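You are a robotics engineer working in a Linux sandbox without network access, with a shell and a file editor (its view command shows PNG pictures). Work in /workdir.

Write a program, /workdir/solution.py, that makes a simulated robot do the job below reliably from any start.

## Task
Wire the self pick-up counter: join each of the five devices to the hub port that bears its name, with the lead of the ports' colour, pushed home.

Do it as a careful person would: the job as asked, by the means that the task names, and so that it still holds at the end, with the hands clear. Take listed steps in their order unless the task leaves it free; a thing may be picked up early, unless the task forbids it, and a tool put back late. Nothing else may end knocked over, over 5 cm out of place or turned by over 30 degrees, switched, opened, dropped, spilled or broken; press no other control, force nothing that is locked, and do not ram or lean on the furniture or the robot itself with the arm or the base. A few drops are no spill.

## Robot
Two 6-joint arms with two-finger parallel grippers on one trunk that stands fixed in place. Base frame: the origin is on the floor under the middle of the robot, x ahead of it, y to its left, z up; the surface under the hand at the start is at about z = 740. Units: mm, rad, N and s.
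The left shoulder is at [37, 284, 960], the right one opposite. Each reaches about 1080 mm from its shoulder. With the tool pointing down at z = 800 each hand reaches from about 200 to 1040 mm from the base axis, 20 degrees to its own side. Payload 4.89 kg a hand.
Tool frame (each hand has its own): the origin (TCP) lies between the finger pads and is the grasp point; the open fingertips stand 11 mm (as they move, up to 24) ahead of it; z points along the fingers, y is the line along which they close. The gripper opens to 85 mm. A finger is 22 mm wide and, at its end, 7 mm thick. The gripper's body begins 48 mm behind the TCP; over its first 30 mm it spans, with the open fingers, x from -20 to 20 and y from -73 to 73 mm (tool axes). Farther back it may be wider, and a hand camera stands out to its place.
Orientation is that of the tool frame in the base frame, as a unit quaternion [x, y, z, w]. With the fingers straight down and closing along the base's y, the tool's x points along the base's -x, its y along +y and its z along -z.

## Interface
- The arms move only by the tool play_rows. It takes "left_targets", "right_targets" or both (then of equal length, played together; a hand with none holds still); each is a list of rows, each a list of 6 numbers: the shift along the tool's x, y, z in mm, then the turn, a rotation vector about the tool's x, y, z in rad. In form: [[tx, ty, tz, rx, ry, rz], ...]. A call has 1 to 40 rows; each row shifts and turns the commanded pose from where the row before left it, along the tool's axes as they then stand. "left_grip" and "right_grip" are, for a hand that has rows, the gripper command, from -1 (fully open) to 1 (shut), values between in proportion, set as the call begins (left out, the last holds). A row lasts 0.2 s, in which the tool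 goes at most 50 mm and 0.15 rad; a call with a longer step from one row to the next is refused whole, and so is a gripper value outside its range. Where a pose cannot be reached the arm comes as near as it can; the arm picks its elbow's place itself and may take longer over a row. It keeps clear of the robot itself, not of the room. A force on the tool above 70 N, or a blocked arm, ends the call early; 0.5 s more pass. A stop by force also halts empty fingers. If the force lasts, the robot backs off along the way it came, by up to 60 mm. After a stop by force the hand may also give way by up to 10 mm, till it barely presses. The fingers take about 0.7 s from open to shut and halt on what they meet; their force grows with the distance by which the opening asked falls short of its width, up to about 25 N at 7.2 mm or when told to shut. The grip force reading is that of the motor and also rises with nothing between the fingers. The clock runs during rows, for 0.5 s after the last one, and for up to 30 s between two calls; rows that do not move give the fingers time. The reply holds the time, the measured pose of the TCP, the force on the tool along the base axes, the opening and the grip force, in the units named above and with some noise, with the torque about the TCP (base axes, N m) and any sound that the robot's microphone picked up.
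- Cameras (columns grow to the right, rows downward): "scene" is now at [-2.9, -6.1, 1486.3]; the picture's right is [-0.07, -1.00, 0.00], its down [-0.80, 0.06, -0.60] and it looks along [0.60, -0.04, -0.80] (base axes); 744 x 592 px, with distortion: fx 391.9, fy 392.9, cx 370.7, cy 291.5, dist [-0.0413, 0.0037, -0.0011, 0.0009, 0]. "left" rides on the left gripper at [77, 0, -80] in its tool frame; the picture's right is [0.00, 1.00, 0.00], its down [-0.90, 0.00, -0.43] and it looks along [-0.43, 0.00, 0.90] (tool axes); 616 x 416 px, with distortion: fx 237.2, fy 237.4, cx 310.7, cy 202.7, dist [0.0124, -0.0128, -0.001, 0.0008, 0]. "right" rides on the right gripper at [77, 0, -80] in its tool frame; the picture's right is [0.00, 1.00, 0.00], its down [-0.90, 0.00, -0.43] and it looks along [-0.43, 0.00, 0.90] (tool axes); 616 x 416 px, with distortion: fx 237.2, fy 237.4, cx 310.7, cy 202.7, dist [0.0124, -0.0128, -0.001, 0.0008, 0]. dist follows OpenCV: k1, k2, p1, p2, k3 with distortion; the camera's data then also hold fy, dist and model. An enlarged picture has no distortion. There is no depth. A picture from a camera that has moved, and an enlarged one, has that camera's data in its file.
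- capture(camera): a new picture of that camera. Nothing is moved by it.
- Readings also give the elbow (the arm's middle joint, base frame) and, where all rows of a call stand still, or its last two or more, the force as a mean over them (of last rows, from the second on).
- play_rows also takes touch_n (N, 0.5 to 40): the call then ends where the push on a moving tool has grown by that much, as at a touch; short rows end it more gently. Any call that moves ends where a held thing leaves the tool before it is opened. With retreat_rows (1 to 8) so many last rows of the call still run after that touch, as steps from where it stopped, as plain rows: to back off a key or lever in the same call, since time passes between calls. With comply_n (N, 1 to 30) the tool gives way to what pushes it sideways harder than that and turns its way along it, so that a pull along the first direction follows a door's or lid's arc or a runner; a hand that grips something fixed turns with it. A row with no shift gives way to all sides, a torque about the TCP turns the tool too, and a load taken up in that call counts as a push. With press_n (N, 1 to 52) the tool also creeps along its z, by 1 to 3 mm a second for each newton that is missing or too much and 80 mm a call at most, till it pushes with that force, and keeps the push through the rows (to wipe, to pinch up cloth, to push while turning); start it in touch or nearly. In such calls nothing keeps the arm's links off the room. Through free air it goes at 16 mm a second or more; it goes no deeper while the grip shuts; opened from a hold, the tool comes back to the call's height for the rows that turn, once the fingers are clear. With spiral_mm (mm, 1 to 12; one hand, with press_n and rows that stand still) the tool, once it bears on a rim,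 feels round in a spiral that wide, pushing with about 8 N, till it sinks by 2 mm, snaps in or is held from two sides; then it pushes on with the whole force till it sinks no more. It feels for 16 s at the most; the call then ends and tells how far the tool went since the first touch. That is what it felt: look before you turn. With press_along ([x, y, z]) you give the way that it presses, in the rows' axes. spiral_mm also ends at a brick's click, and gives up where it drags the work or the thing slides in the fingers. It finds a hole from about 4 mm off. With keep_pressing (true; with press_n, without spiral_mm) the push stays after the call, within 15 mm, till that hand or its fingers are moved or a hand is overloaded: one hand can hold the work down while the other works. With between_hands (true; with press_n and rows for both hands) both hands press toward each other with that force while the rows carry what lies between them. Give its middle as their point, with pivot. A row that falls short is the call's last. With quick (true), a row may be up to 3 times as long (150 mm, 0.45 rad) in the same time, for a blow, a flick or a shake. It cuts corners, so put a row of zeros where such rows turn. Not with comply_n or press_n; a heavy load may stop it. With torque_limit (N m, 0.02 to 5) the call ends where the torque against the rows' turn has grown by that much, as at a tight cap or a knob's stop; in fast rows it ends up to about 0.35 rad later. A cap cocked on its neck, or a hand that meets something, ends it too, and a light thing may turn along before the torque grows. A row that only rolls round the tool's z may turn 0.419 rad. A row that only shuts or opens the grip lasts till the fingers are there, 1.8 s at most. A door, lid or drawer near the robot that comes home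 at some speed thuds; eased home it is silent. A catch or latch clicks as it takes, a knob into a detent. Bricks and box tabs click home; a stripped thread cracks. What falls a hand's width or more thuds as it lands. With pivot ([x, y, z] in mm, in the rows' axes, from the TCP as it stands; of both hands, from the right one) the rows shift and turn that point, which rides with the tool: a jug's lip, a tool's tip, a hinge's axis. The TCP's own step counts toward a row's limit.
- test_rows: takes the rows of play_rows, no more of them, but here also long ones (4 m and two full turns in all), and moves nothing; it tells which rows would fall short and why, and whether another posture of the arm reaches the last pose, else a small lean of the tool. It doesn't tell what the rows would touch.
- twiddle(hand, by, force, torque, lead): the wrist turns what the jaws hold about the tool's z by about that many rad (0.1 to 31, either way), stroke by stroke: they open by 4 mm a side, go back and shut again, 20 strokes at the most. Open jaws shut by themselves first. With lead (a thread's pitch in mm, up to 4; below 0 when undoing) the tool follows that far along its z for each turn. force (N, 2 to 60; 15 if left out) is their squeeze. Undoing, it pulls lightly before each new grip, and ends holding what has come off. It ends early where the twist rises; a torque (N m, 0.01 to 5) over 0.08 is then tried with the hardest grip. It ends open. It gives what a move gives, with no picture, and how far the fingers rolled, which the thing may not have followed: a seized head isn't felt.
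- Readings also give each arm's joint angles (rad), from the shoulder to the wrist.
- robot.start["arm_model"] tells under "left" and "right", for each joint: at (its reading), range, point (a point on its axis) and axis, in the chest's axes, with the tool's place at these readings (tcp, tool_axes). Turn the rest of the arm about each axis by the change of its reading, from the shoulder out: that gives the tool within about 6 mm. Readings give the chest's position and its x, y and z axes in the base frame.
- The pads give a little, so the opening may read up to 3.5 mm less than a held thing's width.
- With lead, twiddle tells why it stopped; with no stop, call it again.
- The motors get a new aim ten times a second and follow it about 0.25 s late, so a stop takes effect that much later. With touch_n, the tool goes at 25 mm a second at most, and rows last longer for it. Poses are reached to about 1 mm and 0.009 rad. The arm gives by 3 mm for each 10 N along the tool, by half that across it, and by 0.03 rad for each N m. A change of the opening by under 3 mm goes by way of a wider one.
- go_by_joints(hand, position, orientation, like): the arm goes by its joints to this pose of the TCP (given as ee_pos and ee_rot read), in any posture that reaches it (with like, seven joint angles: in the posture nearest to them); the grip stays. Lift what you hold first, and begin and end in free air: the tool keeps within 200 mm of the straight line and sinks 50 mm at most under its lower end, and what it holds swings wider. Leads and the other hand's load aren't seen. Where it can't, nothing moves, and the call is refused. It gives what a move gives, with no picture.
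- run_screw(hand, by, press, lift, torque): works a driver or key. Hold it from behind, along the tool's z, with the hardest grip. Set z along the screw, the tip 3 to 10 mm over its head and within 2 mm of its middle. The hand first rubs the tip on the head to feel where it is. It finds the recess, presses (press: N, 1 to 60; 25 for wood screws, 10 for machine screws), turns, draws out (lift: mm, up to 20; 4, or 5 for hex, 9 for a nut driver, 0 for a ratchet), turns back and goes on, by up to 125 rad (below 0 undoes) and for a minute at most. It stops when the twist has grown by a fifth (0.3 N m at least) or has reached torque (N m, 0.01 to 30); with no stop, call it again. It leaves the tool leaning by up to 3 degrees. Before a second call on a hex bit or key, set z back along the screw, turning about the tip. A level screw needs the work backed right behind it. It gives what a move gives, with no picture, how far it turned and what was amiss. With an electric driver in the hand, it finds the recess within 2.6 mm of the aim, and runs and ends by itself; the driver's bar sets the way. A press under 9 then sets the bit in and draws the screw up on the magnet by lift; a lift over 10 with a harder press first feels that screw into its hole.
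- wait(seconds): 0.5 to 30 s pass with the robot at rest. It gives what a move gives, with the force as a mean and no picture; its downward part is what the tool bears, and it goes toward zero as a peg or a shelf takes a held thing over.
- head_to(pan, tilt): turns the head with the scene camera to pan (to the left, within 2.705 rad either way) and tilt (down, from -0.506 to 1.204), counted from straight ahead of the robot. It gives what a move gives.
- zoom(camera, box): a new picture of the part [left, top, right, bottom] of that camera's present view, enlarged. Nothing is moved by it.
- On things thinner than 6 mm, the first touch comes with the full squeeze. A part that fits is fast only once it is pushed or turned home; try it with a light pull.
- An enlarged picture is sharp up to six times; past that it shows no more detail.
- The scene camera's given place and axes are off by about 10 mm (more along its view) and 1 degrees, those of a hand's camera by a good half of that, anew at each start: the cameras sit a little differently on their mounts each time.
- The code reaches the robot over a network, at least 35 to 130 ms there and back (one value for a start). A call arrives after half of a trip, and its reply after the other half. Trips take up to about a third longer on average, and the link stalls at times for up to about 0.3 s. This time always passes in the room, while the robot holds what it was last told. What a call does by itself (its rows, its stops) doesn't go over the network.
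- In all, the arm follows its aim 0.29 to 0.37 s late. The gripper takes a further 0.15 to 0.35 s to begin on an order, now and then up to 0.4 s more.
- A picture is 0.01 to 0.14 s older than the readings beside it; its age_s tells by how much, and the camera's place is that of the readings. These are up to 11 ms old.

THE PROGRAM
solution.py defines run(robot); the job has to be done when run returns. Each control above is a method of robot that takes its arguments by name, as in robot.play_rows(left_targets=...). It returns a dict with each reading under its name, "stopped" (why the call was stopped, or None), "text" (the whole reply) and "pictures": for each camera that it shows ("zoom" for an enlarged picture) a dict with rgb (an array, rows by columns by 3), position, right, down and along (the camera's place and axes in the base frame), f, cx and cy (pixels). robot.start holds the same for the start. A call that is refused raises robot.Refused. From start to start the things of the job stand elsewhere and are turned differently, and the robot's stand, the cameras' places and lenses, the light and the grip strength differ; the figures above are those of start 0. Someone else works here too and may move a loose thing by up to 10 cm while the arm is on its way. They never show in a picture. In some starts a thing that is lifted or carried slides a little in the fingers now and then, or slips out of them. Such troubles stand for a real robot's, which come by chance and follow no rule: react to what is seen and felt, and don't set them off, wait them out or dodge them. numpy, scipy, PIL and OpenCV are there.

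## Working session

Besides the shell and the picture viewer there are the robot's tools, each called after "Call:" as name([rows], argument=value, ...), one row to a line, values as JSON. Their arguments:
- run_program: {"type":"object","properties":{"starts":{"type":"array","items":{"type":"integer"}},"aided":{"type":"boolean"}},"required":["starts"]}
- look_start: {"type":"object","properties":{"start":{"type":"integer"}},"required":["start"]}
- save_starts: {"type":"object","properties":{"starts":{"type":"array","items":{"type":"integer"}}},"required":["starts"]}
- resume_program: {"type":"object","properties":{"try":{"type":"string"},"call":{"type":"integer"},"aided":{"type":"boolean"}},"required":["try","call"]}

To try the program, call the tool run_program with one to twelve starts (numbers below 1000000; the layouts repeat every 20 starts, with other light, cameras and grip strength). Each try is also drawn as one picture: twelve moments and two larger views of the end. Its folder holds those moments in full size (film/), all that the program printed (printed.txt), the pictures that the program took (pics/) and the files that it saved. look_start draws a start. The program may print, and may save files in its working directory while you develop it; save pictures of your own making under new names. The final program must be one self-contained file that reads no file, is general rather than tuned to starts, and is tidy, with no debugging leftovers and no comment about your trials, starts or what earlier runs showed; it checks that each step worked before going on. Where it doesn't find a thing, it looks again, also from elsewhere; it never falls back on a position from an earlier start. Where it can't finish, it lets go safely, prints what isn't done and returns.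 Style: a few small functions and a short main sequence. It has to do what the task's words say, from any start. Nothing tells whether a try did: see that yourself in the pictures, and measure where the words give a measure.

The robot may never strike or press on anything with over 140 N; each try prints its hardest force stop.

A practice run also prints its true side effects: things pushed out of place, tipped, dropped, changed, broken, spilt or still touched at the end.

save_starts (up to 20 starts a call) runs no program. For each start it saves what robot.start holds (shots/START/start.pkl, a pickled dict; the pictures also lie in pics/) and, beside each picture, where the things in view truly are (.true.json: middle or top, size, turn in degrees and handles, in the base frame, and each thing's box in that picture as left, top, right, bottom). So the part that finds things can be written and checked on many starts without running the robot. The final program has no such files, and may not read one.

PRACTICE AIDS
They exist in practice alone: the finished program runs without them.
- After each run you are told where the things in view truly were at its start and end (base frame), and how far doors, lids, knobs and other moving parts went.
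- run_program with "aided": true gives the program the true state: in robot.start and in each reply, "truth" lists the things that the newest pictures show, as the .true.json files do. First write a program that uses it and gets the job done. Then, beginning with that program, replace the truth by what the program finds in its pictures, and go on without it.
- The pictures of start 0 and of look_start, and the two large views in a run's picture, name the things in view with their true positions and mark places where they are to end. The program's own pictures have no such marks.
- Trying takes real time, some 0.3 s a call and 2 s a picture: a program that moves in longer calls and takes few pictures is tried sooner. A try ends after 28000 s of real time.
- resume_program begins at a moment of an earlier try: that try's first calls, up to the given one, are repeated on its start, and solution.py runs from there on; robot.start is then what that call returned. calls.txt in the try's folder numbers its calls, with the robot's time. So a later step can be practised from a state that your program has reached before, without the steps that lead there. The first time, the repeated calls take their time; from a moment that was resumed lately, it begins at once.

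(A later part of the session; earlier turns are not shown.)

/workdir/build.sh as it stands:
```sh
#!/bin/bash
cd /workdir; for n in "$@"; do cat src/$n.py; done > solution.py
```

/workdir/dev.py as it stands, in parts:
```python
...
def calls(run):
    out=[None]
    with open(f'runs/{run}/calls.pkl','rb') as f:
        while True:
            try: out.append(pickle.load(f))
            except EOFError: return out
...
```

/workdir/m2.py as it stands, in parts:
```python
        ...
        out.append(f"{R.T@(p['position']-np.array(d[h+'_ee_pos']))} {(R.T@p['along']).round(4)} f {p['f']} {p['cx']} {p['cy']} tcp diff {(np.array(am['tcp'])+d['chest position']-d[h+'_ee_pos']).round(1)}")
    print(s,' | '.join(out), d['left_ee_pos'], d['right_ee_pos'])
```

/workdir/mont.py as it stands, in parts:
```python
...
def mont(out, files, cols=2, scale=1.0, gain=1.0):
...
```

View /workdir/runs/038_start213/film.png

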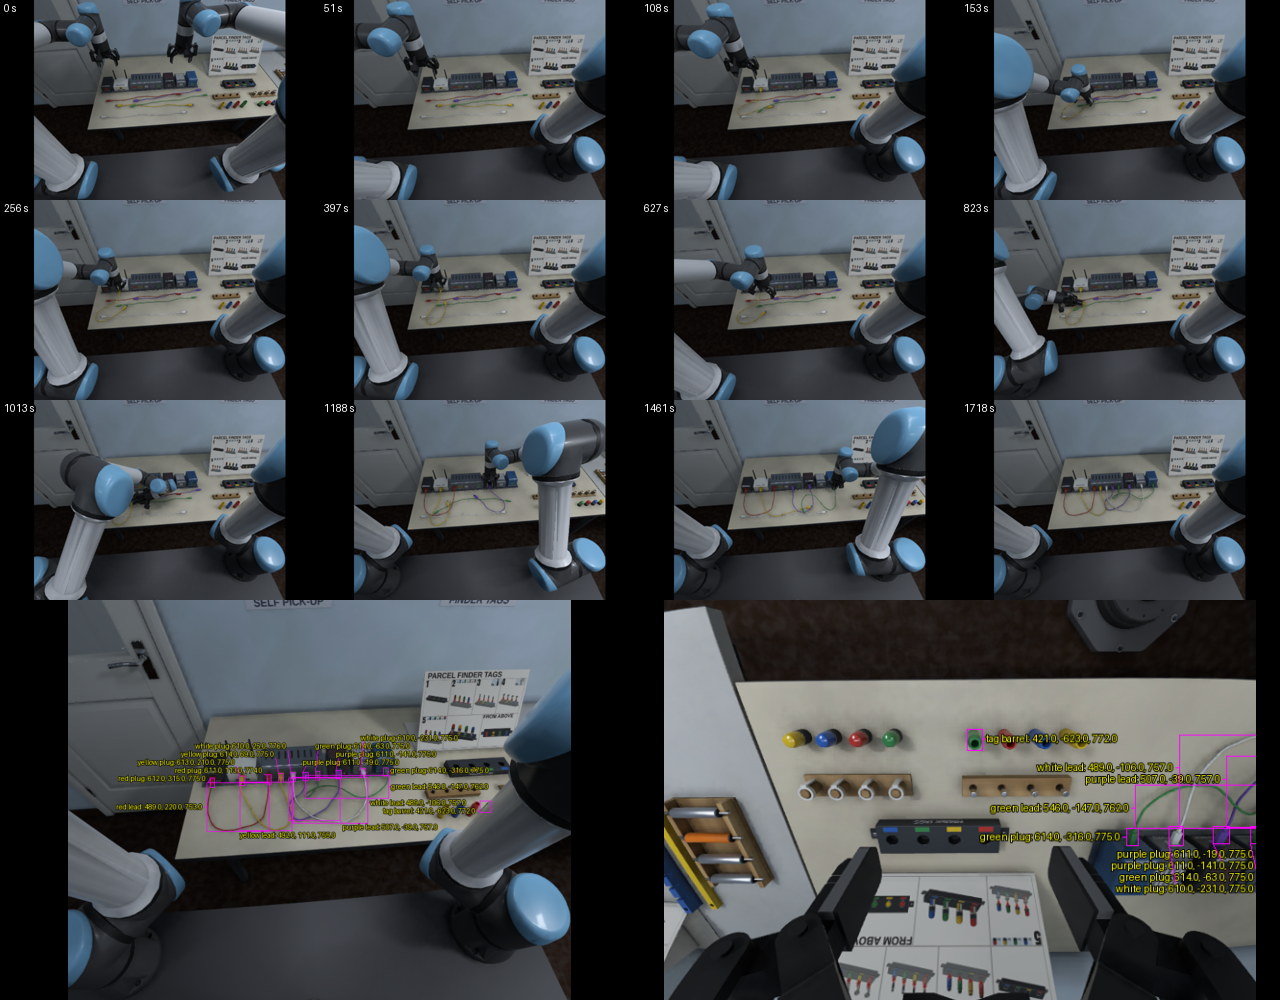

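```bash
cd /workdir && ls runs/038_start213 && ls runs/038_start213/pics | wc -l && head -30 runs/038_start213/calls.txt | cut -c1-220 && grep -n -i "stop\|force" runs/038_start213/calls.txt | cut -c1-250 | head -40; cat src/z_dev*; cat b.sh f.sh l.sh; ls
```

```text
calls.txt
film
film.png
pics
printed.txt
solution.py
344
1 3.5 s play_rows
2 7.1 s play_rows
3 7.2 s zoom
4 12.4 s play_rows
5 12.5 s zoom
6 14.9 s play_rows
7 15.0 s zoom
8 18.5 s play_rows
9 18.5 s zoom
10 21.0 s play_rows
11 21.1 s zoom
12 23.6 s play_rows
13 23.6 s zoom
14 27.7 s play_rows
15 31.4 s play_rows
16 31.4 s zoom
17 33.9 s play_rows
18 34.0 s zoom
19 37.5 s play_rows
20 37.5 s zoom
21 40.0 s play_rows
22 40.0 s zoom
23 42.5 s play_rows
24 42.6 s zoom
25 46.7 s play_rows
26 51.1 s play_rows
27 51.2 s zoom
28 54.8 s play_rows
29 54.9 s zoom
30 59.1 s play_rows


import pickle as _pickle
_LOG = []
def log(*args):
    line = ' '.join(str(a) for a in args)
    with open('log.txt', 'a') as f: f.write('[%d] %s\n' % (len(_LOG), line))
def heard(reply):
    return [l for l in reply['text'].split('\n') if l.startswith('heard')]
class Spy:
    def __init__(self, robot):
        self._r = robot; self.start = robot.start; self.Refused = robot.Refused; self.last = robot.start
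        np.set_printoptions(suppress=True, linewidth=200)
    def __getattr__(self, name):
        fn = getattr(self._r, name)
        def call(**kw):
            r = fn(**kw); self.last = r
            _LOG.append(name)
            with open('calls.pkl', 'ab') as f: _pickle.dump((name, kw, {k: v for k, v in r.items()}), f)
            if 'spiral_mm' in kw: log('  spiral', heard(r))
            elif heard(r) and heard(r) != ['heard: snap']: log('      ', name, heard(r))
            if r.get('stopped') and 'as was asked' not in r['stopped']: log('       STOP', r['stopped'])
            if name == 'play_rows' and 'out of reach' in r['text']: log('       SHORT', r['text'][r['text'].index('out of reach') + 45:].split('\n')[0])
            return r
        return call
def _wrap(name, before=None, after=None):
    fn = globals()[name]
    def call(*a, **k):
        if before: before(*a)
        r = fn(*a, **k)
        if after: after(r, *a)
        return r
    globals()[name] = call
_run, _S = run, {}
def run(robot): _run(Spy(robot))
def _rack(r, robot, arms):
    if r: _pickle.dump((r.pose, [a.mount for a in arms]), open('calib.pkl', 'wb'))
_wrap('find_rack', after=_rack)
_wrap('adjust', after=lambda r, arms, views, rack, finder, tol: tol < 1 and log('rack', r[0].pose.round(3), 'good', min(sum(e < 1.5 for s, _, e in r[1] if s is a) for a in arms), len(r[1]), np.percentile([m[2] for m in r[1]] or [0], [50, 90, 100]).round(2)))
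_wrap('survey', after=lambda r, arms, rack, *a: log('SURVEY', sorted(r[0]), 'under:' + ''.join(c[0] for c in r[2]), ' '.join('%s(%d,%d,%d d%.2f%s)' % (p.colour[0], *rack.locate(p.place), np.degrees(p.yaw), p.doubt, ' c%.2f' % p.cover if p.cover > .03 else '') for p in r[1])))
_wrap('wire', before=lambda arms, rack, seated, rough, tries: log('PLUG', rough.colour, np.round(rack.locate(rough.place)), 'tries', tries, (plan_carry(rack, seated, rough)[0], 'D' * (len(plan_carry(rack, seated, rough)[2]) > 7))))
_wrap('lay_afresh', before=lambda arms, rack, seated, index, lane: log('PLUG', 'hang', index))
_wrap('press_again', before=lambda arms, rack, index: log('PLUG', 'press', index))
_wrap('inspect', after=lambda r, arm, rack, *a: log('  fit %s %s z%.1f ypr %s doubt %.3f' % (arm.name, np.round(rack.locate(r[0].place), 1), r[0].place[2] - rack.table_z, np.degrees(r[0].pose[3:]).round(), r[0].doubt) if r[0] else '  fit: nothing seen'))
_wrap('plan_landing', after=lambda r, *a: log('  down', r[0], round(r[1], 1), 'W%d' % r[2] if r[2] else '') or (r[0] and log('  ploughed')))
_wrap('close_in', after=lambda r, *a: r or log('  blocked'))
_wrap('pick', after=lambda r, arm, *a: log('  grip', arm.read('opening')) or r or log('  rejected'))
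_wrap('lag', after=lambda r, pic, plug, front, *a: log('  slid %.1f' % r[0], 'HIDDEN %.2f' % r[1] if r[1] > .1 else '') if front else _S.setdefault('gaps', []).append(round(float(r[0]), 1)))
_wrap('standing_out', after=lambda *a: log('GAPS', _S.pop('gaps', [])))
_wrap('push_home', after=lambda r, arm, rack, home: log('  push', (arm.place - home).round(1), 'SNAP' if r else ''))
_wrap('take_seated', after=lambda r, arm, *a: log('  took', arm.read('opening')))
_wrap('rake', after=lambda *a: log('  raked'))
_wrap('lay_flat', before=lambda *a: log('  ONSIDE'))
#!/bin/bash
/workdir/build.sh a_head b_arm c_colour d_rack e_plug f_hand g_main z_dev; cd /workdir; python -c "import solution"
#!/bin/bash
/workdir/build.sh a_head b_arm c_colour d_rack e_plug f_hand g_main; cd /workdir; python -c "import solution"
python lg.py "$@" | sed 's/ | err [^|]*//; s/ | fit [^|:]*|/ |/; s/ | ploughed [^|]*/ /; s/\(down [-0-9]* [0-9.]* \(W[0-9]* \)\?\)\[[^|]*/\1/; s/ true \[[^]]*\]//; s/good [0-9 ]*\[[^]]*\]//; s/ | SHORT n: row[^|]*short by/ SHORT/g' | cut -c1-220 | grep -v '^$' | paste -sd' ' | sed 's/== /\n/g; s/  */ /g'
b.sh
ba1.py
base.py
build.sh
cl.py
dev.py
e1.py
e2.py
e3.py
e4.py
ed.py
f.sh
fin.py
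l.sh
lg.py
m1.py
m2.py
m3.py
mo.py
mont.py
pics
runs
shots
solution.py
src
start0
t1.py
t10.py
t11.py
t12.py
t13.py
t14.py
t15.py
t16.py
t17.py
t18.py
t19.py
t2.py
t20.py
t21.py
t22.py
t23.py
t24.py
t3.py
t4.py
t5.py
t6.py
t7.py
t8.py
t9.py
tmp
zm.py
```

```bash
cd /workdir && cat runs/038_start213/printed.txt; ls runs/038_start213/pics | head -8; cat runs/038_start213/pics/$(ls runs/038_start213/pics | grep json | sed -n 20p); cat mo.py; cat lg.py; python - <<'E'
import re
L=[l.split() for l in open('runs/038_start213/calls.txt')]
s=''
for l in L:
    s+={'play_rows':'p','zoom':'Z','test_rows':'t'}.get(l[3],'?')
for i in range(0,len(s),100): print(i+1,L[i][1],s[i:i+100])
print([l for l in L if len(l)>4][:10])
E
```

```text
All five leads are plugged in.
000_left.json
000_left.png
000_right.json
000_right.png
000_scene.json
000_scene.png
004_zoom.json
004_zoom.png
{"position": [403.3, 209.9, 1124.2], "right": [-0.0018, 1.0, -0.0009], "down": [0.9011, 0.002, 0.4336], "along": [0.4336, -0.0001, -0.9011], "f": 377.2, "cx": 309.1, "cy": 324.7, "age_s": 0.032}from t13 import *
# mo.py cols step run k k ... : mosaics of the surveys at/after those calls (-1 last, a all)
ims=[]
for a in sys.argv[3:]:
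    if 'start' in a: run=a; rack,S=surveys(run); continue
    sel=S if a=='a' else [S[-1]] if a=='-1' else [s for s in S if int(a.split(':')[0])<=s[0]+2<=int(a.split(':')[1])] if ':' in a else [next(s for s in S if s[0]+2>=int(a))]
    for i,p in sel:
        im=mosaic(rack,p,float(sys.argv[2])); cv2.putText(im,f'{run} {i+2}',(4,im.shape[0]-6),0,.5,(0,255,255),1); ims.append(im)
mont('tmp/a.png',ims,int(sys.argv[1]),1.0)
import sys,re,glob
# condensed view of a run's log: smooth attempts in one word, the others in full
full='-a' in sys.argv
for pat in [a for a in sys.argv[1:] if a!='-a']:
  for f in sorted(glob.glob(f'/workdir/runs/{pat}*/log.txt')):
    print('\n==',f.split('/')[-2],end=' '); blocks=[]; last=''; gaps=[]
    for l in open(f):
        l=l.rstrip(); n,t=l.split('] ',1); t=re.sub(r'\s+',' ',t).strip().replace('[ ','[').replace(' ]',']')
        if t.startswith('rack'): print(t[t.index('good'):],end=' '); continue
        if t.startswith('SURVEY'): last=t; continue
        if t.startswith('GAPS'): last+=' '+t; gaps.append(t); continue
        if t.startswith('before') or t.startswith('STOP') and 'it sank and bears' in t: continue
        t=t.replace("['heard: snap']",'SNAP').replace('doubt ','d').replace(' tries ',' t').replace(' slack ',' s')
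        t=re.sub(r'; the commanded pose.*','',t)
        if t.startswith('PLUG'): blocks.append([n+'] '+t[5:]]); continue
        if t.startswith(('push','spiral','raked','ploughed')): t=re.sub(r'\] \[[^\]]*\]',']',t,count=1)
        if not blocks: blocks.append(['pre'])
        blocks[-1].append(t)
    for b in blocks:
        s=' | '.join(b); words=[t.split()[0] for t in b[1:]]
        if not full and ('SNAP' in s or words[-1:]==['raked']) and set(words)<={'fit','down','grip','push','rake','raked','ploughed','pressed','slid'}:
            h=b[0].split(); print(h[0]+h[1][0]+('R' if 'rake' in words else '')+('P' if 'ploughed' in words else '')+('D' if "'D'" in b[0] else ''),end=' ')
        else: print('\n'+s)
    if '0, 1, 2, 3, 4, 5, 6, 7, 8, 9' not in last: print('\n'+last)
    print('\n',*gaps)
1 3.5 ppZpZpZpZpZpZppZpZpZpZpZppZpZptpZpZtpppppZppppppppZpZptpZpZtppppppppppZpZptpZpZtpppppptpppppppZpZptp
101 183.5 ZpZtpppppptpppppppZpZptpppppppppppppppZpZptpZpZtpppppptpppppppZpZptpZpZtpppppptpppppppZpZptpZpZtpppp
201 370.9 pptpppppppZpZptpppppppppppppppZpZptpZpZtpppppptpppppppZpZptpZpZtpppppptpppppppZpZptpZpZtpppppptppppp
301 554.7 ppZpZptpppppppppppppppZpZptpZpZtpppppptpppppppZpZptpZpZtpppppptpppppppZpZptpZpZtpppppptpppppppZpZptp
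401 741.6 ppppppppppppppZpZptpZpZtpppppptpppppppZpZptpZpZtpppppptpppppppZpZptpZpZtpppppptpppppppZpZptpZpZtpppp
501 925.7 pptpppppppZpZptpZpZtpppppptpppppppZpZptpZpZtpppppptpppppppZpZptpZpZtpppppZppppppppZpZptpZpZtppppppZp
601 1098.5 ppppppZpZpptppppppZpZptpZpZtppppppZpppppppppZpZptpZpZtppppppZpppppppZpZptpZpZtpppppZppppppppZpZptpZp
701 1292.9 ZtppppppZpZptpZpZtppppppZpZptpZpZtppppppZpZptpppppppppppppppZpZpZpZptpppppppppppppppZpZptttptpZpZtpp
801 1500.0 ppppppppZpZptttptpZpZtppppppZpppppppZpZptpZpZtppppppZpppppppZpZptpZpZtpppppZpppppppZpZptpZpZtpppppZp
901 1685.8 ppppppppZpZpZpZpp
[]
```

```bash
cd /workdir && cat t13.py | head -60; cat mont.py; ls runs/038_start213/pics | grep png | sed 's/_zoom.png//' | tr '\n' ' '
```

```text
from t3 import *
import sys
exec(source('e_plug'))
def first_runs():
    out={}
    for d in sorted(glob.glob('runs/01*_start*'))+['runs/009_start6']:
        n=int(d.split('start')[1])%20
        out.setdefault(n,d.split('/')[1])
    return dict(sorted(out.items()))
def surveys(run):
    C=calls(run); pose,mounts=load(f'runs/{run}/calib.pkl'); rack=Rack(pose)
    Z=[i for i in range(1,len(C)) if C[i][0]=='zoom' and C[i][1]['box']==[118,0,503,260]]
    return rack,[(Z[k],[pic(C,i,mounts)[0] for i in Z[k:k+2]]) for k in range(0,len(Z)-1,2)]
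def mosaic(rack,pics,step=1.5):
    pts=plane_grid(rack.point(140,-45,3),-rack.left,-rack.inward,900,330,step); out=0
    s=rack.locate(pts)[1]; pics=sorted(pics,key=lambda p:-p.place[1]); ims=[]
    for p in pics:
        im=p.sample(pts); ims.append(im*140/table_colour(p,rack.point(150,rack.locate(p.place)[1],0)).mean())
    return np.clip(np.where((s>-20)[...,None],*ims),0,255).astype(np.uint8)[...,::-1].copy()
if __name__=='__main__':
    ims=[]
    for n,run in first_runs().items():
        if len(sys.argv)>1 and str(n) not in sys.argv[1:]: continue
        rack,S=surveys(run); im=mosaic(rack,S[0][1]); cv2.putText(im,str(n),(4,22),0,.8,(0,255,255),2); ims.append(im)
        print(n,open(f'runs/{run}/log.txt').readline().split('good')[1].strip(),end='; ')
    mont('tmp/a.png',ims,3,1.0)
import sys, cv2, numpy as np, os
def mont(out, files, cols=2, scale=1.0, gain=1.0):
    ims=[]
    for f in files:
        im=cv2.imread(f) if isinstance(f,str) else f
        if scale!=1: im=cv2.resize(im,None,fx=scale,fy=scale,interpolation=cv2.INTER_AREA if scale<1 else cv2.INTER_CUBIC)
        im=np.clip(im*gain,0,255).astype(np.uint8)
        if isinstance(f,str): cv2.putText(im,os.path.basename(f)[:-4],(4,16),0,0.5,(0,255,255),1)
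        ims.append(im)
    h=max(i.shape[0] for i in ims); w=max(i.shape[1] for i in ims)
    rows=(len(ims)+cols-1)//cols
    M=np.zeros((rows*h,cols*w,3),np.uint8)
    for k,i in enumerate(ims): M[k//cols*h:k//cols*h+i.shape[0],k%cols*w:k%cols*w+i.shape[1]]=i
    cv2.imwrite(out,M)
if __name__=='__main__':
    mont(sys.argv[1],sys.argv[5:],int(sys.argv[2]),float(sys.argv[3]),float(sys.argv[4]))
000_left.png 000_right.png 000_scene.png 004 007 009 012 014 017 021 023 026 028 031 035 037 042 045 053 066 068 073 075 090 093 098 100 119 121 126 128 146 148 170 172 176 178 196 198 203 205 222 224 229 231 248 250 270 273 277 279 296 298 302 304 321 323 328 330 347 349 368 370 374 377 393 395 400 402 418 420 425 427 443 445 465 467 471 473 490 492 496 498 515 517 521 523 539 541 546 548 564 566 570 572 589 591 595 597 614 616 620 622 629 638 641 645 647 655 663 665 676 678 682 684 692 703 705 709 711 719 727 729 733 735 743 752 754 758 760 768 770 775 777 785 787 791 793 801 803 822 824 826 828 847 849 857 859 871 873 881 883 892 900 902 906 908 916 924 926 931 933 940 948 950 954 956 963 973 975 977 980 
```

```bash
cd /workdir && P=runs/038_start213/pics; python mont.py tmp/a.png 5 0.5 1.2 $(for n in 035 066 075 090 100 119 128 146 170 178 196 205 222 231 248 270 279 296 321 347 368 393 418 443 465 490 515 539 564 589; do echo $P/${n}_zoom.png; done); python -c "
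import cv2; print(cv2.imread('/workdir/tmp/a.png').shape)"
```

```text
(1248, 1540, 3)
```

View /workdir/tmp/a.png

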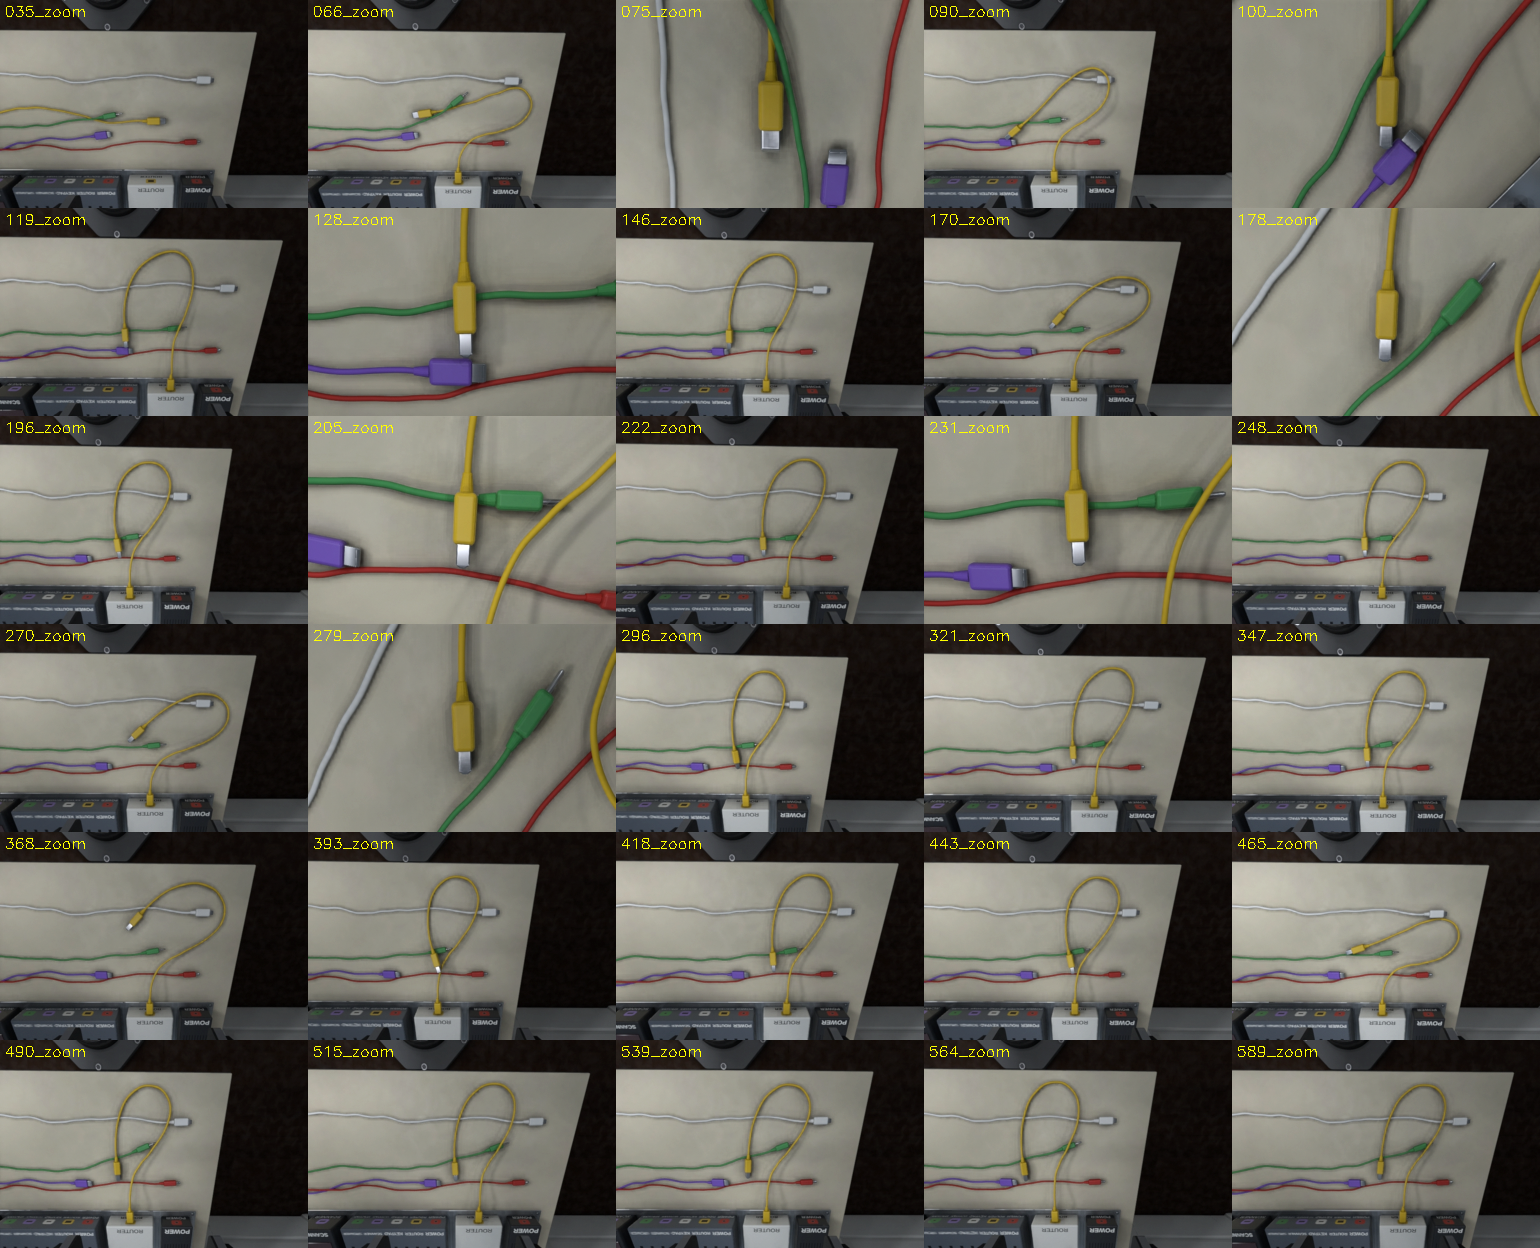

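```bash
cd /workdir && cat dev.py | head -50; python - <<'E'
import re,glob
L=[l.split() for l in open('runs/038_start213/calls.txt')]
t=[0]+[float(l[1]) for l in L]
line='';start=1
for i,l in enumerate(L):
    c={'play_rows':'p','zoom':'Z','test_rows':'t'}[l[3]]
    line+= ('%.1f '%(t[i+1]-t[i]) if c=='p' else c+' ')
    if c=='Z' and i>2 and L[i-2][3]=='zoom' and i+1<len(L) and L[i+1][3]!='zoom' and (i<5 or L[i-4][3]!='test_rows'):
        if start>25: print(start,line)
        line='';start=i+2
print(start,line)
E
```

```text
import numpy as np, cv2, pickle, glob, json
from scipy.spatial.transform import Rotation as Rot
from scipy.optimize import least_squares
from mont import mont
np.set_printoptions(suppress=True, precision=3, linewidth=160)
def load(f): return pickle.load(open(f,'rb'))
def camR(p): return np.column_stack([p['right'],p['down'],p['along']])
def proj(p,X,dm=None):
    C=Rot.from_matrix(camR(p)).as_matrix(); o=np.array(p['position']); f=p['f']
    if dm is not None:
        o=o+C@dm[:3]; C=C@Rot.from_rotvec(dm[3:6]).as_matrix()
        if len(dm)>6: f=f*(1+dm[6])
    Y=(np.asarray(X)-o)@C
    return Y[...,:2]/Y[...,2:]*f+[p['cx'],p['cy']]
def rect(p,o,u,v,w,h,s,dm=None):
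    a=np.arange(-w/2,w/2+1e-6,s); b=np.arange(-h/2,h/2+1e-6,s)
    X=np.array(o)+a[None,:,None]*np.array(u)+b[:,None,None]*np.array(v)
    uv=proj(p,X,dm).astype(np.float32)
    return cv2.remap(np.ascontiguousarray(p['rgb']),uv[...,0],uv[...,1],cv2.INTER_CUBIC)
def calls(run):
    out=[None]
    with open(f'runs/{run}/calls.pkl','rb') as f:
        while True:
            try: out.append(pickle.load(f))
            except EOFError: return out
def source(*names):
    return ''.join(open(f'/workdir/src/{n}.py').read() for n in names)
class Fake:
    def __init__(s,start): s.start=start
def start_of(run):
    n=int(run.split('start')[1]); 
    return load(f'shots/{n%20}/start.pkl')
30 4.2 t 3.9 Z 1.7 Z t 2.7 1.5 1.6 1.3 1.5 Z 8.7 3.1 1.0 1.7 5.1 1.2 1.5 3.1 Z 3.5 Z 
54 4.1 t 3.5 Z 1.8 Z t 2.6 1.4 1.7 2.4 1.2 1.4 1.1 1.3 1.6 4.3 Z 3.6 Z 
74 4.4 t 2.9 Z 1.7 Z t 3.0 1.5 1.6 2.7 1.4 1.7 t 2.9 2.9 1.2 1.3 1.3 1.6 3.7 Z 3.1 Z 
98 3.6 t 2.5 Z 1.7 Z t 2.8 1.4 1.7 3.7 1.2 1.7 t 1.7 2.9 1.2 1.7 1.3 1.6 4.1 Z 3.5 Z 
122 4.1 t 1.9 1.4 1.7 1.5 1.0 2.9 8.6 8.7 7.0 1.1 1.7 5.2 1.2 1.5 3.0 Z 3.5 Z 
142 4.0 t 2.3 Z 1.7 Z t 2.6 1.5 1.6 1.5 1.5 1.5 t 2.6 2.9 1.3 1.7 1.7 1.7 3.6 Z 3.7 Z 
166 4.4 t 2.4 Z 1.7 Z t 3.1 1.4 1.7 3.6 1.3 1.5 t 1.7 2.8 1.3 1.3 1.2 1.7 3.6 Z 3.1 Z 
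190 3.9 t 2.2 Z 1.7 Z t 2.8 1.5 1.6 2.1 1.5 1.4 t 1.6 2.9 1.2 1.5 1.4 1.7 3.7 Z 3.5 Z 
214 4.0 t 1.9 1.4 1.7 1.4 1.1 2.9 8.6 8.7 7.0 1.1 1.7 5.0 1.3 1.6 3.7 Z 3.5 Z 
234 4.2 t 2.7 Z 1.7 Z t 2.4 1.5 1.6 1.9 1.5 1.4 t 2.6 2.9 1.3 1.6 1.2 1.7 3.9 Z 3.7 Z 
258 4.5 t 2.7 Z 1.7 Z t 2.1 1.6 1.6 1.5 1.2 1.5 t 1.6 2.9 1.2 1.5 1.3 1.6 3.9 Z 3.3 Z 
282 3.6 t 2.2 Z 1.7 Z t 3.0 1.6 1.6 2.1 1.4 1.5 t 1.7 2.9 1.3 1.5 1.2 1.7 3.6 Z 3.5 Z 
306 4.2 t 1.9 1.4 1.7 1.4 1.1 2.9 8.6 8.7 7.3 1.2 1.6 5.1 1.3 1.4 3.1 Z 3.5 Z 
326 4.1 t 2.3 Z 1.7 Z t 2.7 1.4 1.7 2.1 1.4 1.5 t 2.7 2.9 1.2 1.6 1.3 1.7 3.9 Z 3.7 Z 
350 4.3 t 2.3 Z 1.7 Z t 2.9 1.4 1.7 1.8 1.5 1.4 t 1.8 2.9 1.3 1.5 1.2 1.7 3.6 Z 3.1 Z 
374 3.8 t 2.3 Z 1.7 Z t 2.7 1.4 1.7 1.4 1.3 1.5 t 1.7 3.0 1.3 1.7 1.4 1.7 3.7 Z 3.5 Z 
398 4.1 t 1.8 1.5 1.6 1.5 1.1 2.8 8.7 8.7 7.0 1.1 1.7 5.2 1.3 1.4 3.1 Z 3.5 Z 
418 4.2 t 3.2 Z 1.7 Z t 2.8 1.4 1.7 2.8 1.5 1.5 t 3.5 2.9 1.3 1.2 1.3 1.7 4.0 Z 3.7 Z 
442 4.4 t 2.4 Z 1.7 Z t 2.7 1.4 1.7 1.4 1.3 1.5 t 1.7 3.0 1.3 1.3 1.8 1.7 3.6 Z 3.1 Z 
466 3.8 t 2.2 Z 1.7 Z t 2.4 1.4 1.7 1.6 1.3 1.5 t 1.7 2.9 1.2 1.3 1.3 1.6 3.7 Z 3.5 Z 
490 4.1 t 2.2 Z 1.7 Z t 3.3 1.4 1.7 1.6 1.4 1.4 t 1.7 2.9 1.2 1.5 1.8 1.7 3.7 Z 3.8 Z 
514 4.3 t 2.6 Z 1.7 Z t 2.6 1.5 1.7 3.0 1.3 1.4 t 1.7 2.8 1.4 1.5 1.6 1.7 3.6 Z 3.1 Z 
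538 3.7 t 2.3 Z 1.7 Z t 2.5 1.5 1.6 1.9 1.4 1.5 t 1.7 2.9 1.3 1.5 1.2 1.7 3.8 Z 3.5 Z 
562 4.1 t 3.9 Z 1.7 Z t 2.0 1.5 1.8 1.3 1.4 Z 8.7 1.5 1.0 1.5 4.8 1.2 1.5 3.2 Z 3.5 Z 
586 4.2 t 3.8 Z 1.7 Z t 2.1 1.5 1.6 3.5 1.6 1.4 Z 3.9 1.7 1.7 4.2 1.3 1.4 3.3 Z 3.6 Z 
610 4.0 4.8 t 3.4 1.9 1.8 4.3 1.6 4.7 Z 3.1 Z 
622 3.6 t 4.0 Z 1.7 Z t 2.3 1.4 1.7 2.5 1.2 1.5 Z 8.8 1.0 1.7 4.1 0.8 3.8 1.2 1.5 3.2 Z 3.3 Z 
648 4.1 t 2.9 Z 1.7 Z t 2.4 1.5 1.6 2.3 1.3 1.4 Z 2.5 1.6 1.5 4.3 1.7 1.4 3.5 Z 3.3 Z 
672 3.9 t 4.1 Z 1.7 Z t 2.7 1.5 1.6 1.3 1.4 Z 8.7 0.9 1.0 1.5 5.0 1.3 1.4 3.4 Z 3.3 Z 
696 4.0 t 3.9 Z 1.7 Z t 2.9 1.6 1.4 1.2 1.7 4.4 Z 3.1 Z 
712 3.6 t 3.9 Z 1.8 Z t 2.2 1.4 1.4 1.5 1.7 4.4 Z 3.5 Z 
728 4.3 t 3.5 Z 1.7 Z t 3.0 1.4 1.5 1.3 1.6 4.5 Z 3.3 Z 
744 4.0 t 1.8 1.5 1.7 1.2 1.1 2.8 8.7 8.6 5.5 1.0 1.5 5.2 1.3 1.6 3.3 Z 3.3 Z 
764 2.2 Z 
766 1.5 Z 
768 3.7 t 2.1 1.4 1.7 1.4 1.1 2.9 8.6 8.7 5.4 1.1 1.7 5.0 1.3 1.5 3.6 Z 3.3 Z 
788 3.9 t t t 3.5 t 5.8 Z 1.7 Z t 2.5 1.5 1.6 3.1 1.2 1.5 1.1 1.2 1.7 5.9 Z 3.7 Z 
812 3.7 t t t 3.7 t 5.8 Z 1.7 Z t 2.6 1.5 1.7 1.4 1.5 1.4 Z 6.1 1.7 1.6 5.3 1.0 1.5 4.0 Z 3.5 Z 
840 4.0 t 2.9 Z 1.7 Z t 2.5 1.4 1.7 2.8 1.3 1.4 Z 4.1 2.3 1.7 5.2 1.3 1.4 3.7 Z 3.3 Z 
864 4.0 t 3.4 Z 1.7 Z t 2.8 1.4 1.7 1.4 1.5 Z 8.7 1.0 1.7 4.1 1.3 1.4 3.1 Z 3.3 Z 
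887 4.3 t 2.8 Z 1.7 Z t 2.8 1.5 1.6 1.5 1.4 Z 3.5 1.8 1.4 2.9 0.9 4.4 1.3 1.4 3.7 Z 3.5 Z 
912 2.8 Z 
914 2.1 Z 
916 3.7 3.7 
```

```bash
cd /workdir && ./b.sh && ls runs/038_start213/film && python mont.py tmp/a.png 2 1 1.3 $(ls runs/038_start213/film/*.png | sed -n '7,8p')
```

```text
00_0s.png
01_51s.png
02_108s.png
03_153s.png
04_256s.png
05_397s.png
06_627s.png
07_823s.png
08_1013s.png
09_1188s.png
10_1461s.png
11_1718s.png
```

Call:
run_program(starts=[213])

```text
start 213: the program did not end by itself; ended at 439 s after 236 calls; force stops 0; side effects: the physics blew up; counter yellow lead is still touched; picture: runs/039_start213/film.png
truly, at the start (base frame, mm): red lead middle [554.0, 46.0, 743.0]; red plug middle [541.0, 298.0, 746.0], turned 3.0 degrees; red plug middle [561.0, -206.0, 746.0], turned 179.0 degrees; purple lead middle [557.0, -129.0, 742.0]; purple plug middle [527.0, 100.0, 745.0], turned 8.0 degrees; purple plug middle [589.0, -358.0, 745.0], turned -172.0 degrees; yellow lead middle [479.0, -25.0, 743.0]; yellow plug middle [495.0, 217.0, 746.0], turned 1.0 degrees; yellow plug middle [460.0, -267.0, 746.0], turned 176.0 degrees; green lead middle [513.0, -137.0, 743.0]; green plug middle [484.0, 126.0, 746.0], turned 10.0 degrees; green plug middle [538.0, -400.0, 745.0], turned -174.0 degrees; white lead middle [411.0, 50.0, 742.0]; white plug middle [415.0, 310.0, 745.0], turned -1.0 degrees; white plug middle [409.0, -210.0, 745.0], turned 179.0 degrees; battery middle [511.0, -467.0, 767.0], turned -90.0 degrees
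```

```bash
cd /workdir && cut -c1-200 runs/039_start213/log.txt | grep -v SURVEY | paste -sd' ' | sed 's/\[[0-9]*\] PLUG/\n&/g; s/  */ /g'; python - <<'E'
from dev import *
C=calls('039_start213')
print(len(C))
for i in range(len(C)-14,len(C)):
    n,kw,r=C[i]
    if n=='play_rows':
        print(i,{k:(len(v) if isinstance(v,list) else round(v,2)) for k,v in kw.items()},r['left_ee_pos'],np.round(r['left_ee_rot'],2),r['left_force'],r['left_opening'],r['left_grip_force'],r['stopped'] and r['stopped'][:50])
E
```

```text
[25] rack [625.757 24.901 774.977 0. ] good 19 39 [0.15 0.33 0.48] 
[29] PLUG yellow [131. 191.] tries 0 (1, '') [35] fit left [131.2 190.4] z6.5 ypr [91. -1. 1.] doubt 0.007 [36] down 0 0 [42] slid 0.4 [42] grip 14.9 [47] push [0.4 0.4 0.2] SNAP 
[53] PLUG yellow [150. 118.] tries 0 (3, '') [59] fit left [148.8 118. ] z7.1 ypr [-78. -2. 71.] doubt 0.004 [60] down -22 2.8 [60] ploughed [67] slid -9.2 [68] grip 15.1 [68] rejected 
[74] PLUG yellow [150. 110.] tries 1 (3, '') [80] fit left [150. 112.6] z9.6 ypr [-74. -4. 29.] doubt 0.003 [81] down -24 0.4 [81] ploughed [88] slid 1.2 [88] grip 15.2 [92] push [-12.8 0.1 -0.5] [94] spiral [] [94] STOP stopped in row 3 (left hand): it sank and bears again, or is held from two sides; the commanded pose is now the measured one 
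[104] PLUG yellow [99. 42.] tries 2 (3, '') [110] fit left [100.5 43.6] z12.1 ypr [-2. -2. 2.] doubt 0.005 [111] down -44 0 W6 [111] ploughed [118] slid -0.8 [118] grip 15.2 [122] push [-0.6 0. -0.1] SNAP 
[128] PLUG red [ 83. 273.] tries 0 (0, '') [134] fit left [ 84.3 272.9] z5.6 ypr [94. -0. 1.] doubt 0.007 [135] down 0 0 [141] slid -0.4 [141] grip 12.2 [146] push [ 0.4 0.1 -0.3] SNAP 
[152] PLUG red [ 97. 101.] tries 0 (2, '') [158] fit left [ 98.4 102.2] z7.3 ypr [-91. 2. 1.] doubt 0.005 [159] down -22 1.9 [159] ploughed [166] slid -5.6 [166] grip 12.0 [170] push [-0.4 0.1 0.5] SNAP 
[176] PLUG green [ 102. -321.] tries 0 (9, '') [182] fit right [ 100.5 -321. ] z5.2 ypr [-96. -1. 1.] doubt 0.007 [183] down 0 0 [189] slid 0.0 [189] grip 11.1 [194] push [-0.2 0.2 0.2] SNAP 
[200] PLUG green [196. 10.] tries 0 (6, '') [206] fit right [195.8 9. ] z6.4 ypr [131. 2. 2.] doubt 0.006 [207] down -24 2.3 [207] ploughed [214] slid -16.8 [215] grip 11.3 [215] rejected 
[221] PLUG green [209. 23.] tries 1 (6, '') [227] fit right [208.3 21. ] z6.9 ypr [139. 1. 88.] doubt 0.006 [228] down -26 1.8 [228] ploughed [235] slid 0.0 [235] grip 11.3 [236] play_rows ['heard: snap, snap, snap, snap, snap'] [236] STOP stopped in row 1: the simulation cannot go on; the commanded pose is now the measured one
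237
224 {'right_targets': 23, 'right_grip': -1.0} [418.9, 639.9, 1060.2] [0. 1. 0. 0.] [0.1, -0.6, -0.3] 85.2 0.1 None
226 {'right_targets': 5, 'right_grip': -1.0} [419.0, 639.3, 1060.3] [0. 1. 0. 0.] [-0.7, 0.5, 0.9] 85.2 0.0 None
229 {'right_targets': 3, 'right_grip': 0.51} [419.0, 639.6, 1060.3] [0. 1. 0. 0.] [0.8, -0.1, -0.1] 85.2 0.0 None
230 {'right_targets': 4} [418.9, 639.6, 1060.3] [0. 1. 0. 0.] [0.1, -1.1, 0.6] 85.2 0.1 None
231 {'right_targets': 5, 'touch_n': 10} [418.9, 639.6, 1060.3] [0. 1. 0. 0.] [0.4, 0.1, 0.2] 85.2 0.1 None
232 {'right_targets': 10, 'touch_n': 12} [418.8, 639.6, 1060.3] [0. 1. 0. 0.] [-0.3, 0.2, -0.4] 85.2 0.1 None
233 {'right_targets': 1, 'right_grip': 1.0} [418.8, 639.6, 1060.3] [0. 1. 0. 0.] [-0.2, 0.1, 0.7] 85.2 0.0 None
234 {'right_targets': 4} [418.9, 639.6, 1060.2] [0. 1. 0. 0.] [0.6, -0.3, 0.7] 85.2 0.0 None
236 {'right_targets': 25} [-485.9, 202.5, 1462.3] [-0.39  0.81 -0.39  0.19] [18949.1, -30080.8, -1494839.4] 44.7 0.0 stopped in row 1: the simulation cannot go on; the
```

View /workdir/runs/039_start213/film.png

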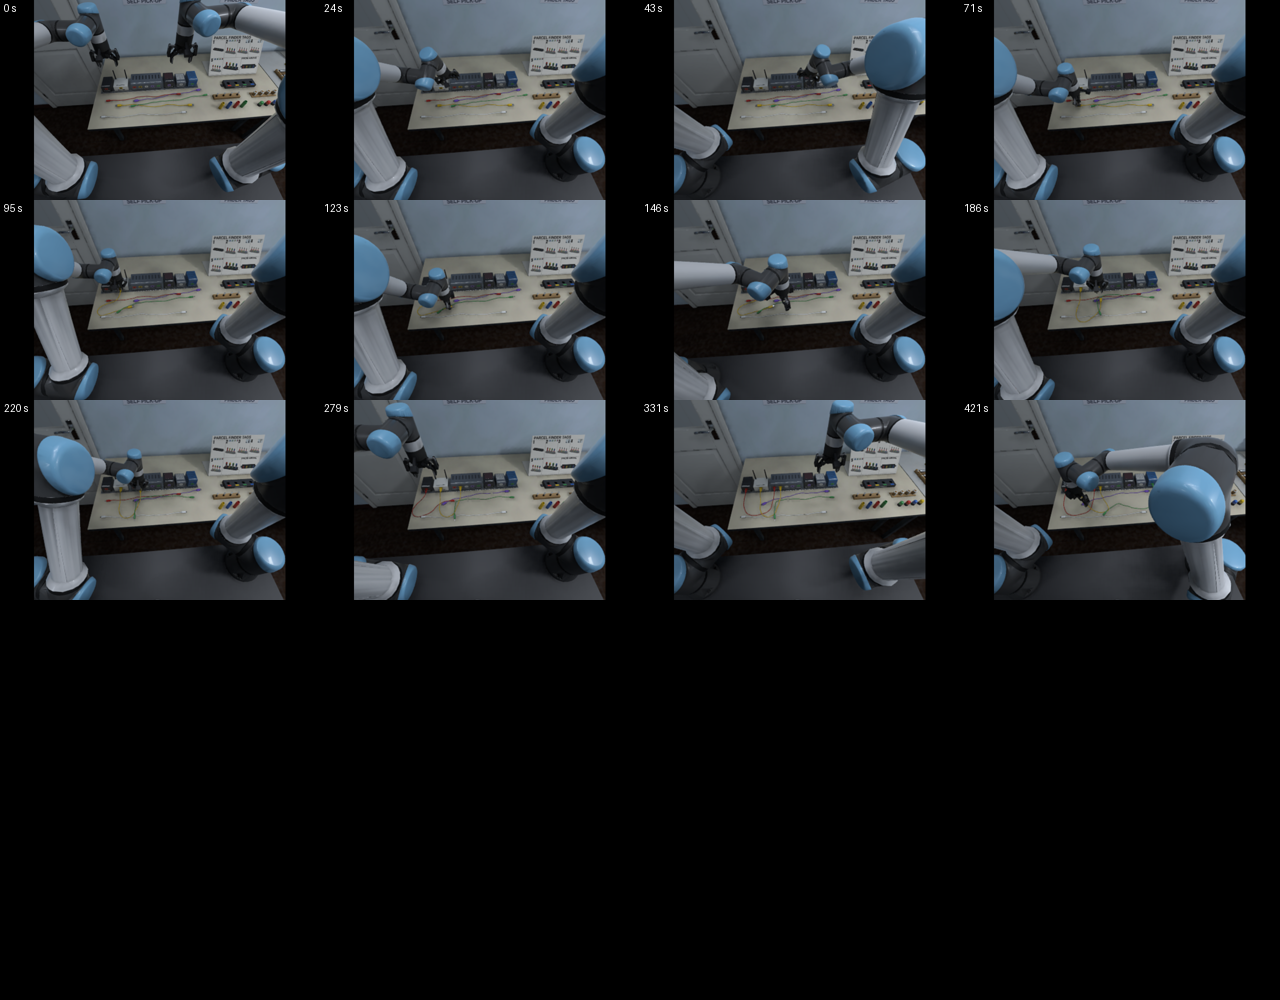

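```bash
cd /workdir && python - <<'E'
from dev import *
C=calls('039_start213')
ims=[]
for i in [197,199,205,214,218,220,227,235]:
    n,kw,r=C[i]
    if n=='zoom':
        im=r['pictures']['zoom']['rgb'][...,::-1].copy(); cv2.putText(im,str(i),(4,22),0,.8,(0,255,255),2); ims.append(im)
mont('tmp/a.png',ims,3,.75,1.25)
for i in range(205,237):
    n,kw,r=C[i]
    if n=='play_rows':
        print(i,r['clock'],r['right_ee_pos'],r['right_force'],r['right_opening'],r['right_grip_force'],np.round(r['right_joint angles'],2))
E
```

```text
205 385.0 [383.9, 90.0, 889.1] [-0.1, -0.9, -0.7] 85.0 0.1 [ 0.78  0.4   0.    1.77  2.17  1.57 -1.48]
208 389.3 [447.2, 14.3, 864.5] [0.3, -0.2, 0.3] 21.6 0.1 [ 0.62  0.39  0.    1.86  2.26  1.61 -1.67]
209 390.7 [447.3, 12.3, 791.9] [0.3, -0.6, 0.6] 21.6 0.1 [ 0.62  0.52  0.    1.91  2.43  1.61 -1.67]
210 392.4 [448.3, 13.1, 768.7] [0.2, 0.5, -0.1] 21.6 0.0 [ 0.62  0.56  0.    1.92  2.48  1.61 -1.67]
211 395.0 [431.3, 31.9, 768.2] [-0.3, 0.3, 0.4] 21.4 0.2 [ 0.67  0.57  0.    1.91  2.48  1.61 -1.62]
212 396.5 [431.5, 31.9, 768.6] [0.5, 0.6, 1.5] 11.3 43.2 [ 0.67  0.57  0.    1.91  2.48  1.61 -1.62]
213 398.0 [432.4, 31.8, 781.4] [0.5, -0.1, -0.5] 11.3 42.8 [ 0.66  0.55  0.    1.9   2.45  1.61 -1.63]
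215 399.1 [431.4, 32.2, 769.9] [-0.3, -0.2, -0.2] 11.3 42.3 [ 0.67  0.56  0.    1.91  2.48  1.61 -1.62]
216 400.4 [431.4, 32.2, 769.9] [0.4, 0.0, -0.9] 20.1 0.0 [ 0.67  0.56  0.    1.91  2.47  1.61 -1.62]
217 402.1 [431.4, 30.7, 866.6] [1.0, 0.5, 1.0] 20.1 0.0 [ 0.66  0.39  0.    1.85  2.25  1.61 -1.63]
218 408.2 [479.9, -155.5, 1049.2] [0.2, 0.9, 0.5] 85.3 0.1 [ 0.29 -0.01  0.    1.82  1.82  1.57  0.29]
220 411.3 [479.9, -155.4, 1049.1] [0.3, -0.2, -0.6] 85.3 0.0 [ 0.29 -0.01  0.    1.82  1.82  1.57  0.29]
222 415.2 [480.0, -155.3, 1049.1] [-0.3, 0.3, 0.6] 85.3 0.0 [ 0.29 -0.01  0.    1.82  1.82  1.57  0.29]
224 420.6 [426.1, 170.2, 890.7] [0.0, -0.2, -0.1] 85.3 0.1 [ 0.82  0.59  0.    1.46  2.04  1.57 -1.62]
226 422.3 [362.6, 93.2, 890.4] [0.0, 0.4, 0.7] 85.3 0.1 [ 0.81  0.38  0.    1.79  2.17  1.57 -1.63]
229 427.1 [439.3, 26.2, 862.6] [0.6, 0.1, 1.2] 20.6 0.1 [ 0.64  0.4   0.    1.85  2.25  1.58 -1.79]
230 428.5 [437.8, 27.7, 791.3] [-0.3, -0.9, 0.6] 20.6 0.0 [ 0.64  0.52  0.    1.9   2.42  1.58 -1.79]
231 430.2 [439.6, 26.4, 769.9] [-0.5, 0.1, 0.1] 20.6 0.1 [ 0.64  0.56  0.    1.91  2.47  1.58 -1.79]
232 432.9 [420.0, 43.4, 768.7] [0.0, -0.2, 0.6] 20.6 0.0 [ 0.68  0.57  0.    1.91  2.48  1.58 -1.75]
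233 434.1 [420.0, 43.4, 768.6] [-0.2, 1.0, 1.2] 11.3 42.6 [ 0.68  0.57  0.    1.91  2.48  1.58 -1.75]
234 435.6 [419.1, 42.4, 782.4] [-0.7, -0.9, -0.4] 11.3 42.4 [ 0.68  0.54  0.    1.9   2.44  1.58 -1.75]
236 439.2 [-386.6, -85.1, 1397.4] [6.2, -3.6, 11.8] 41.3 18.7 [ 0.22  0.18  0.    0.74  0.92  0.69 -0.25]
```

View /workdir/tmp/a.png

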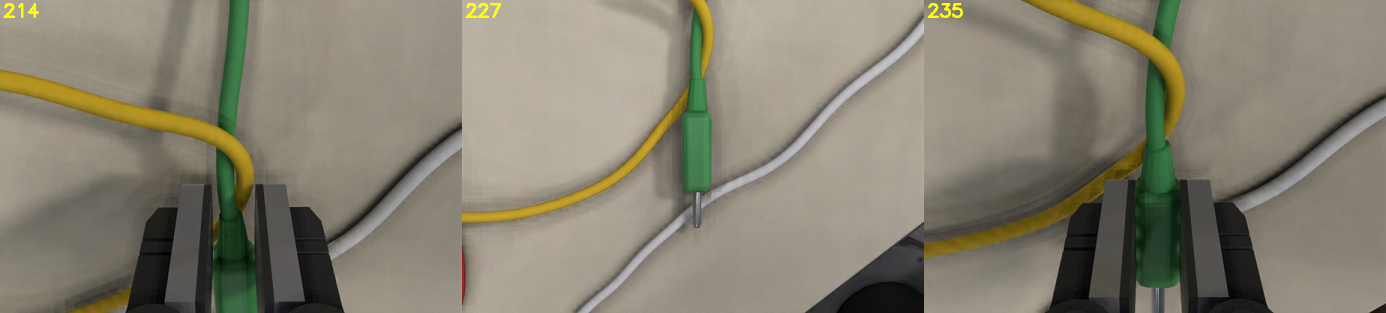

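```bash
cd /workdir && python mo.py 2 1.1 039_start213 a
```

```text
(no output)
```

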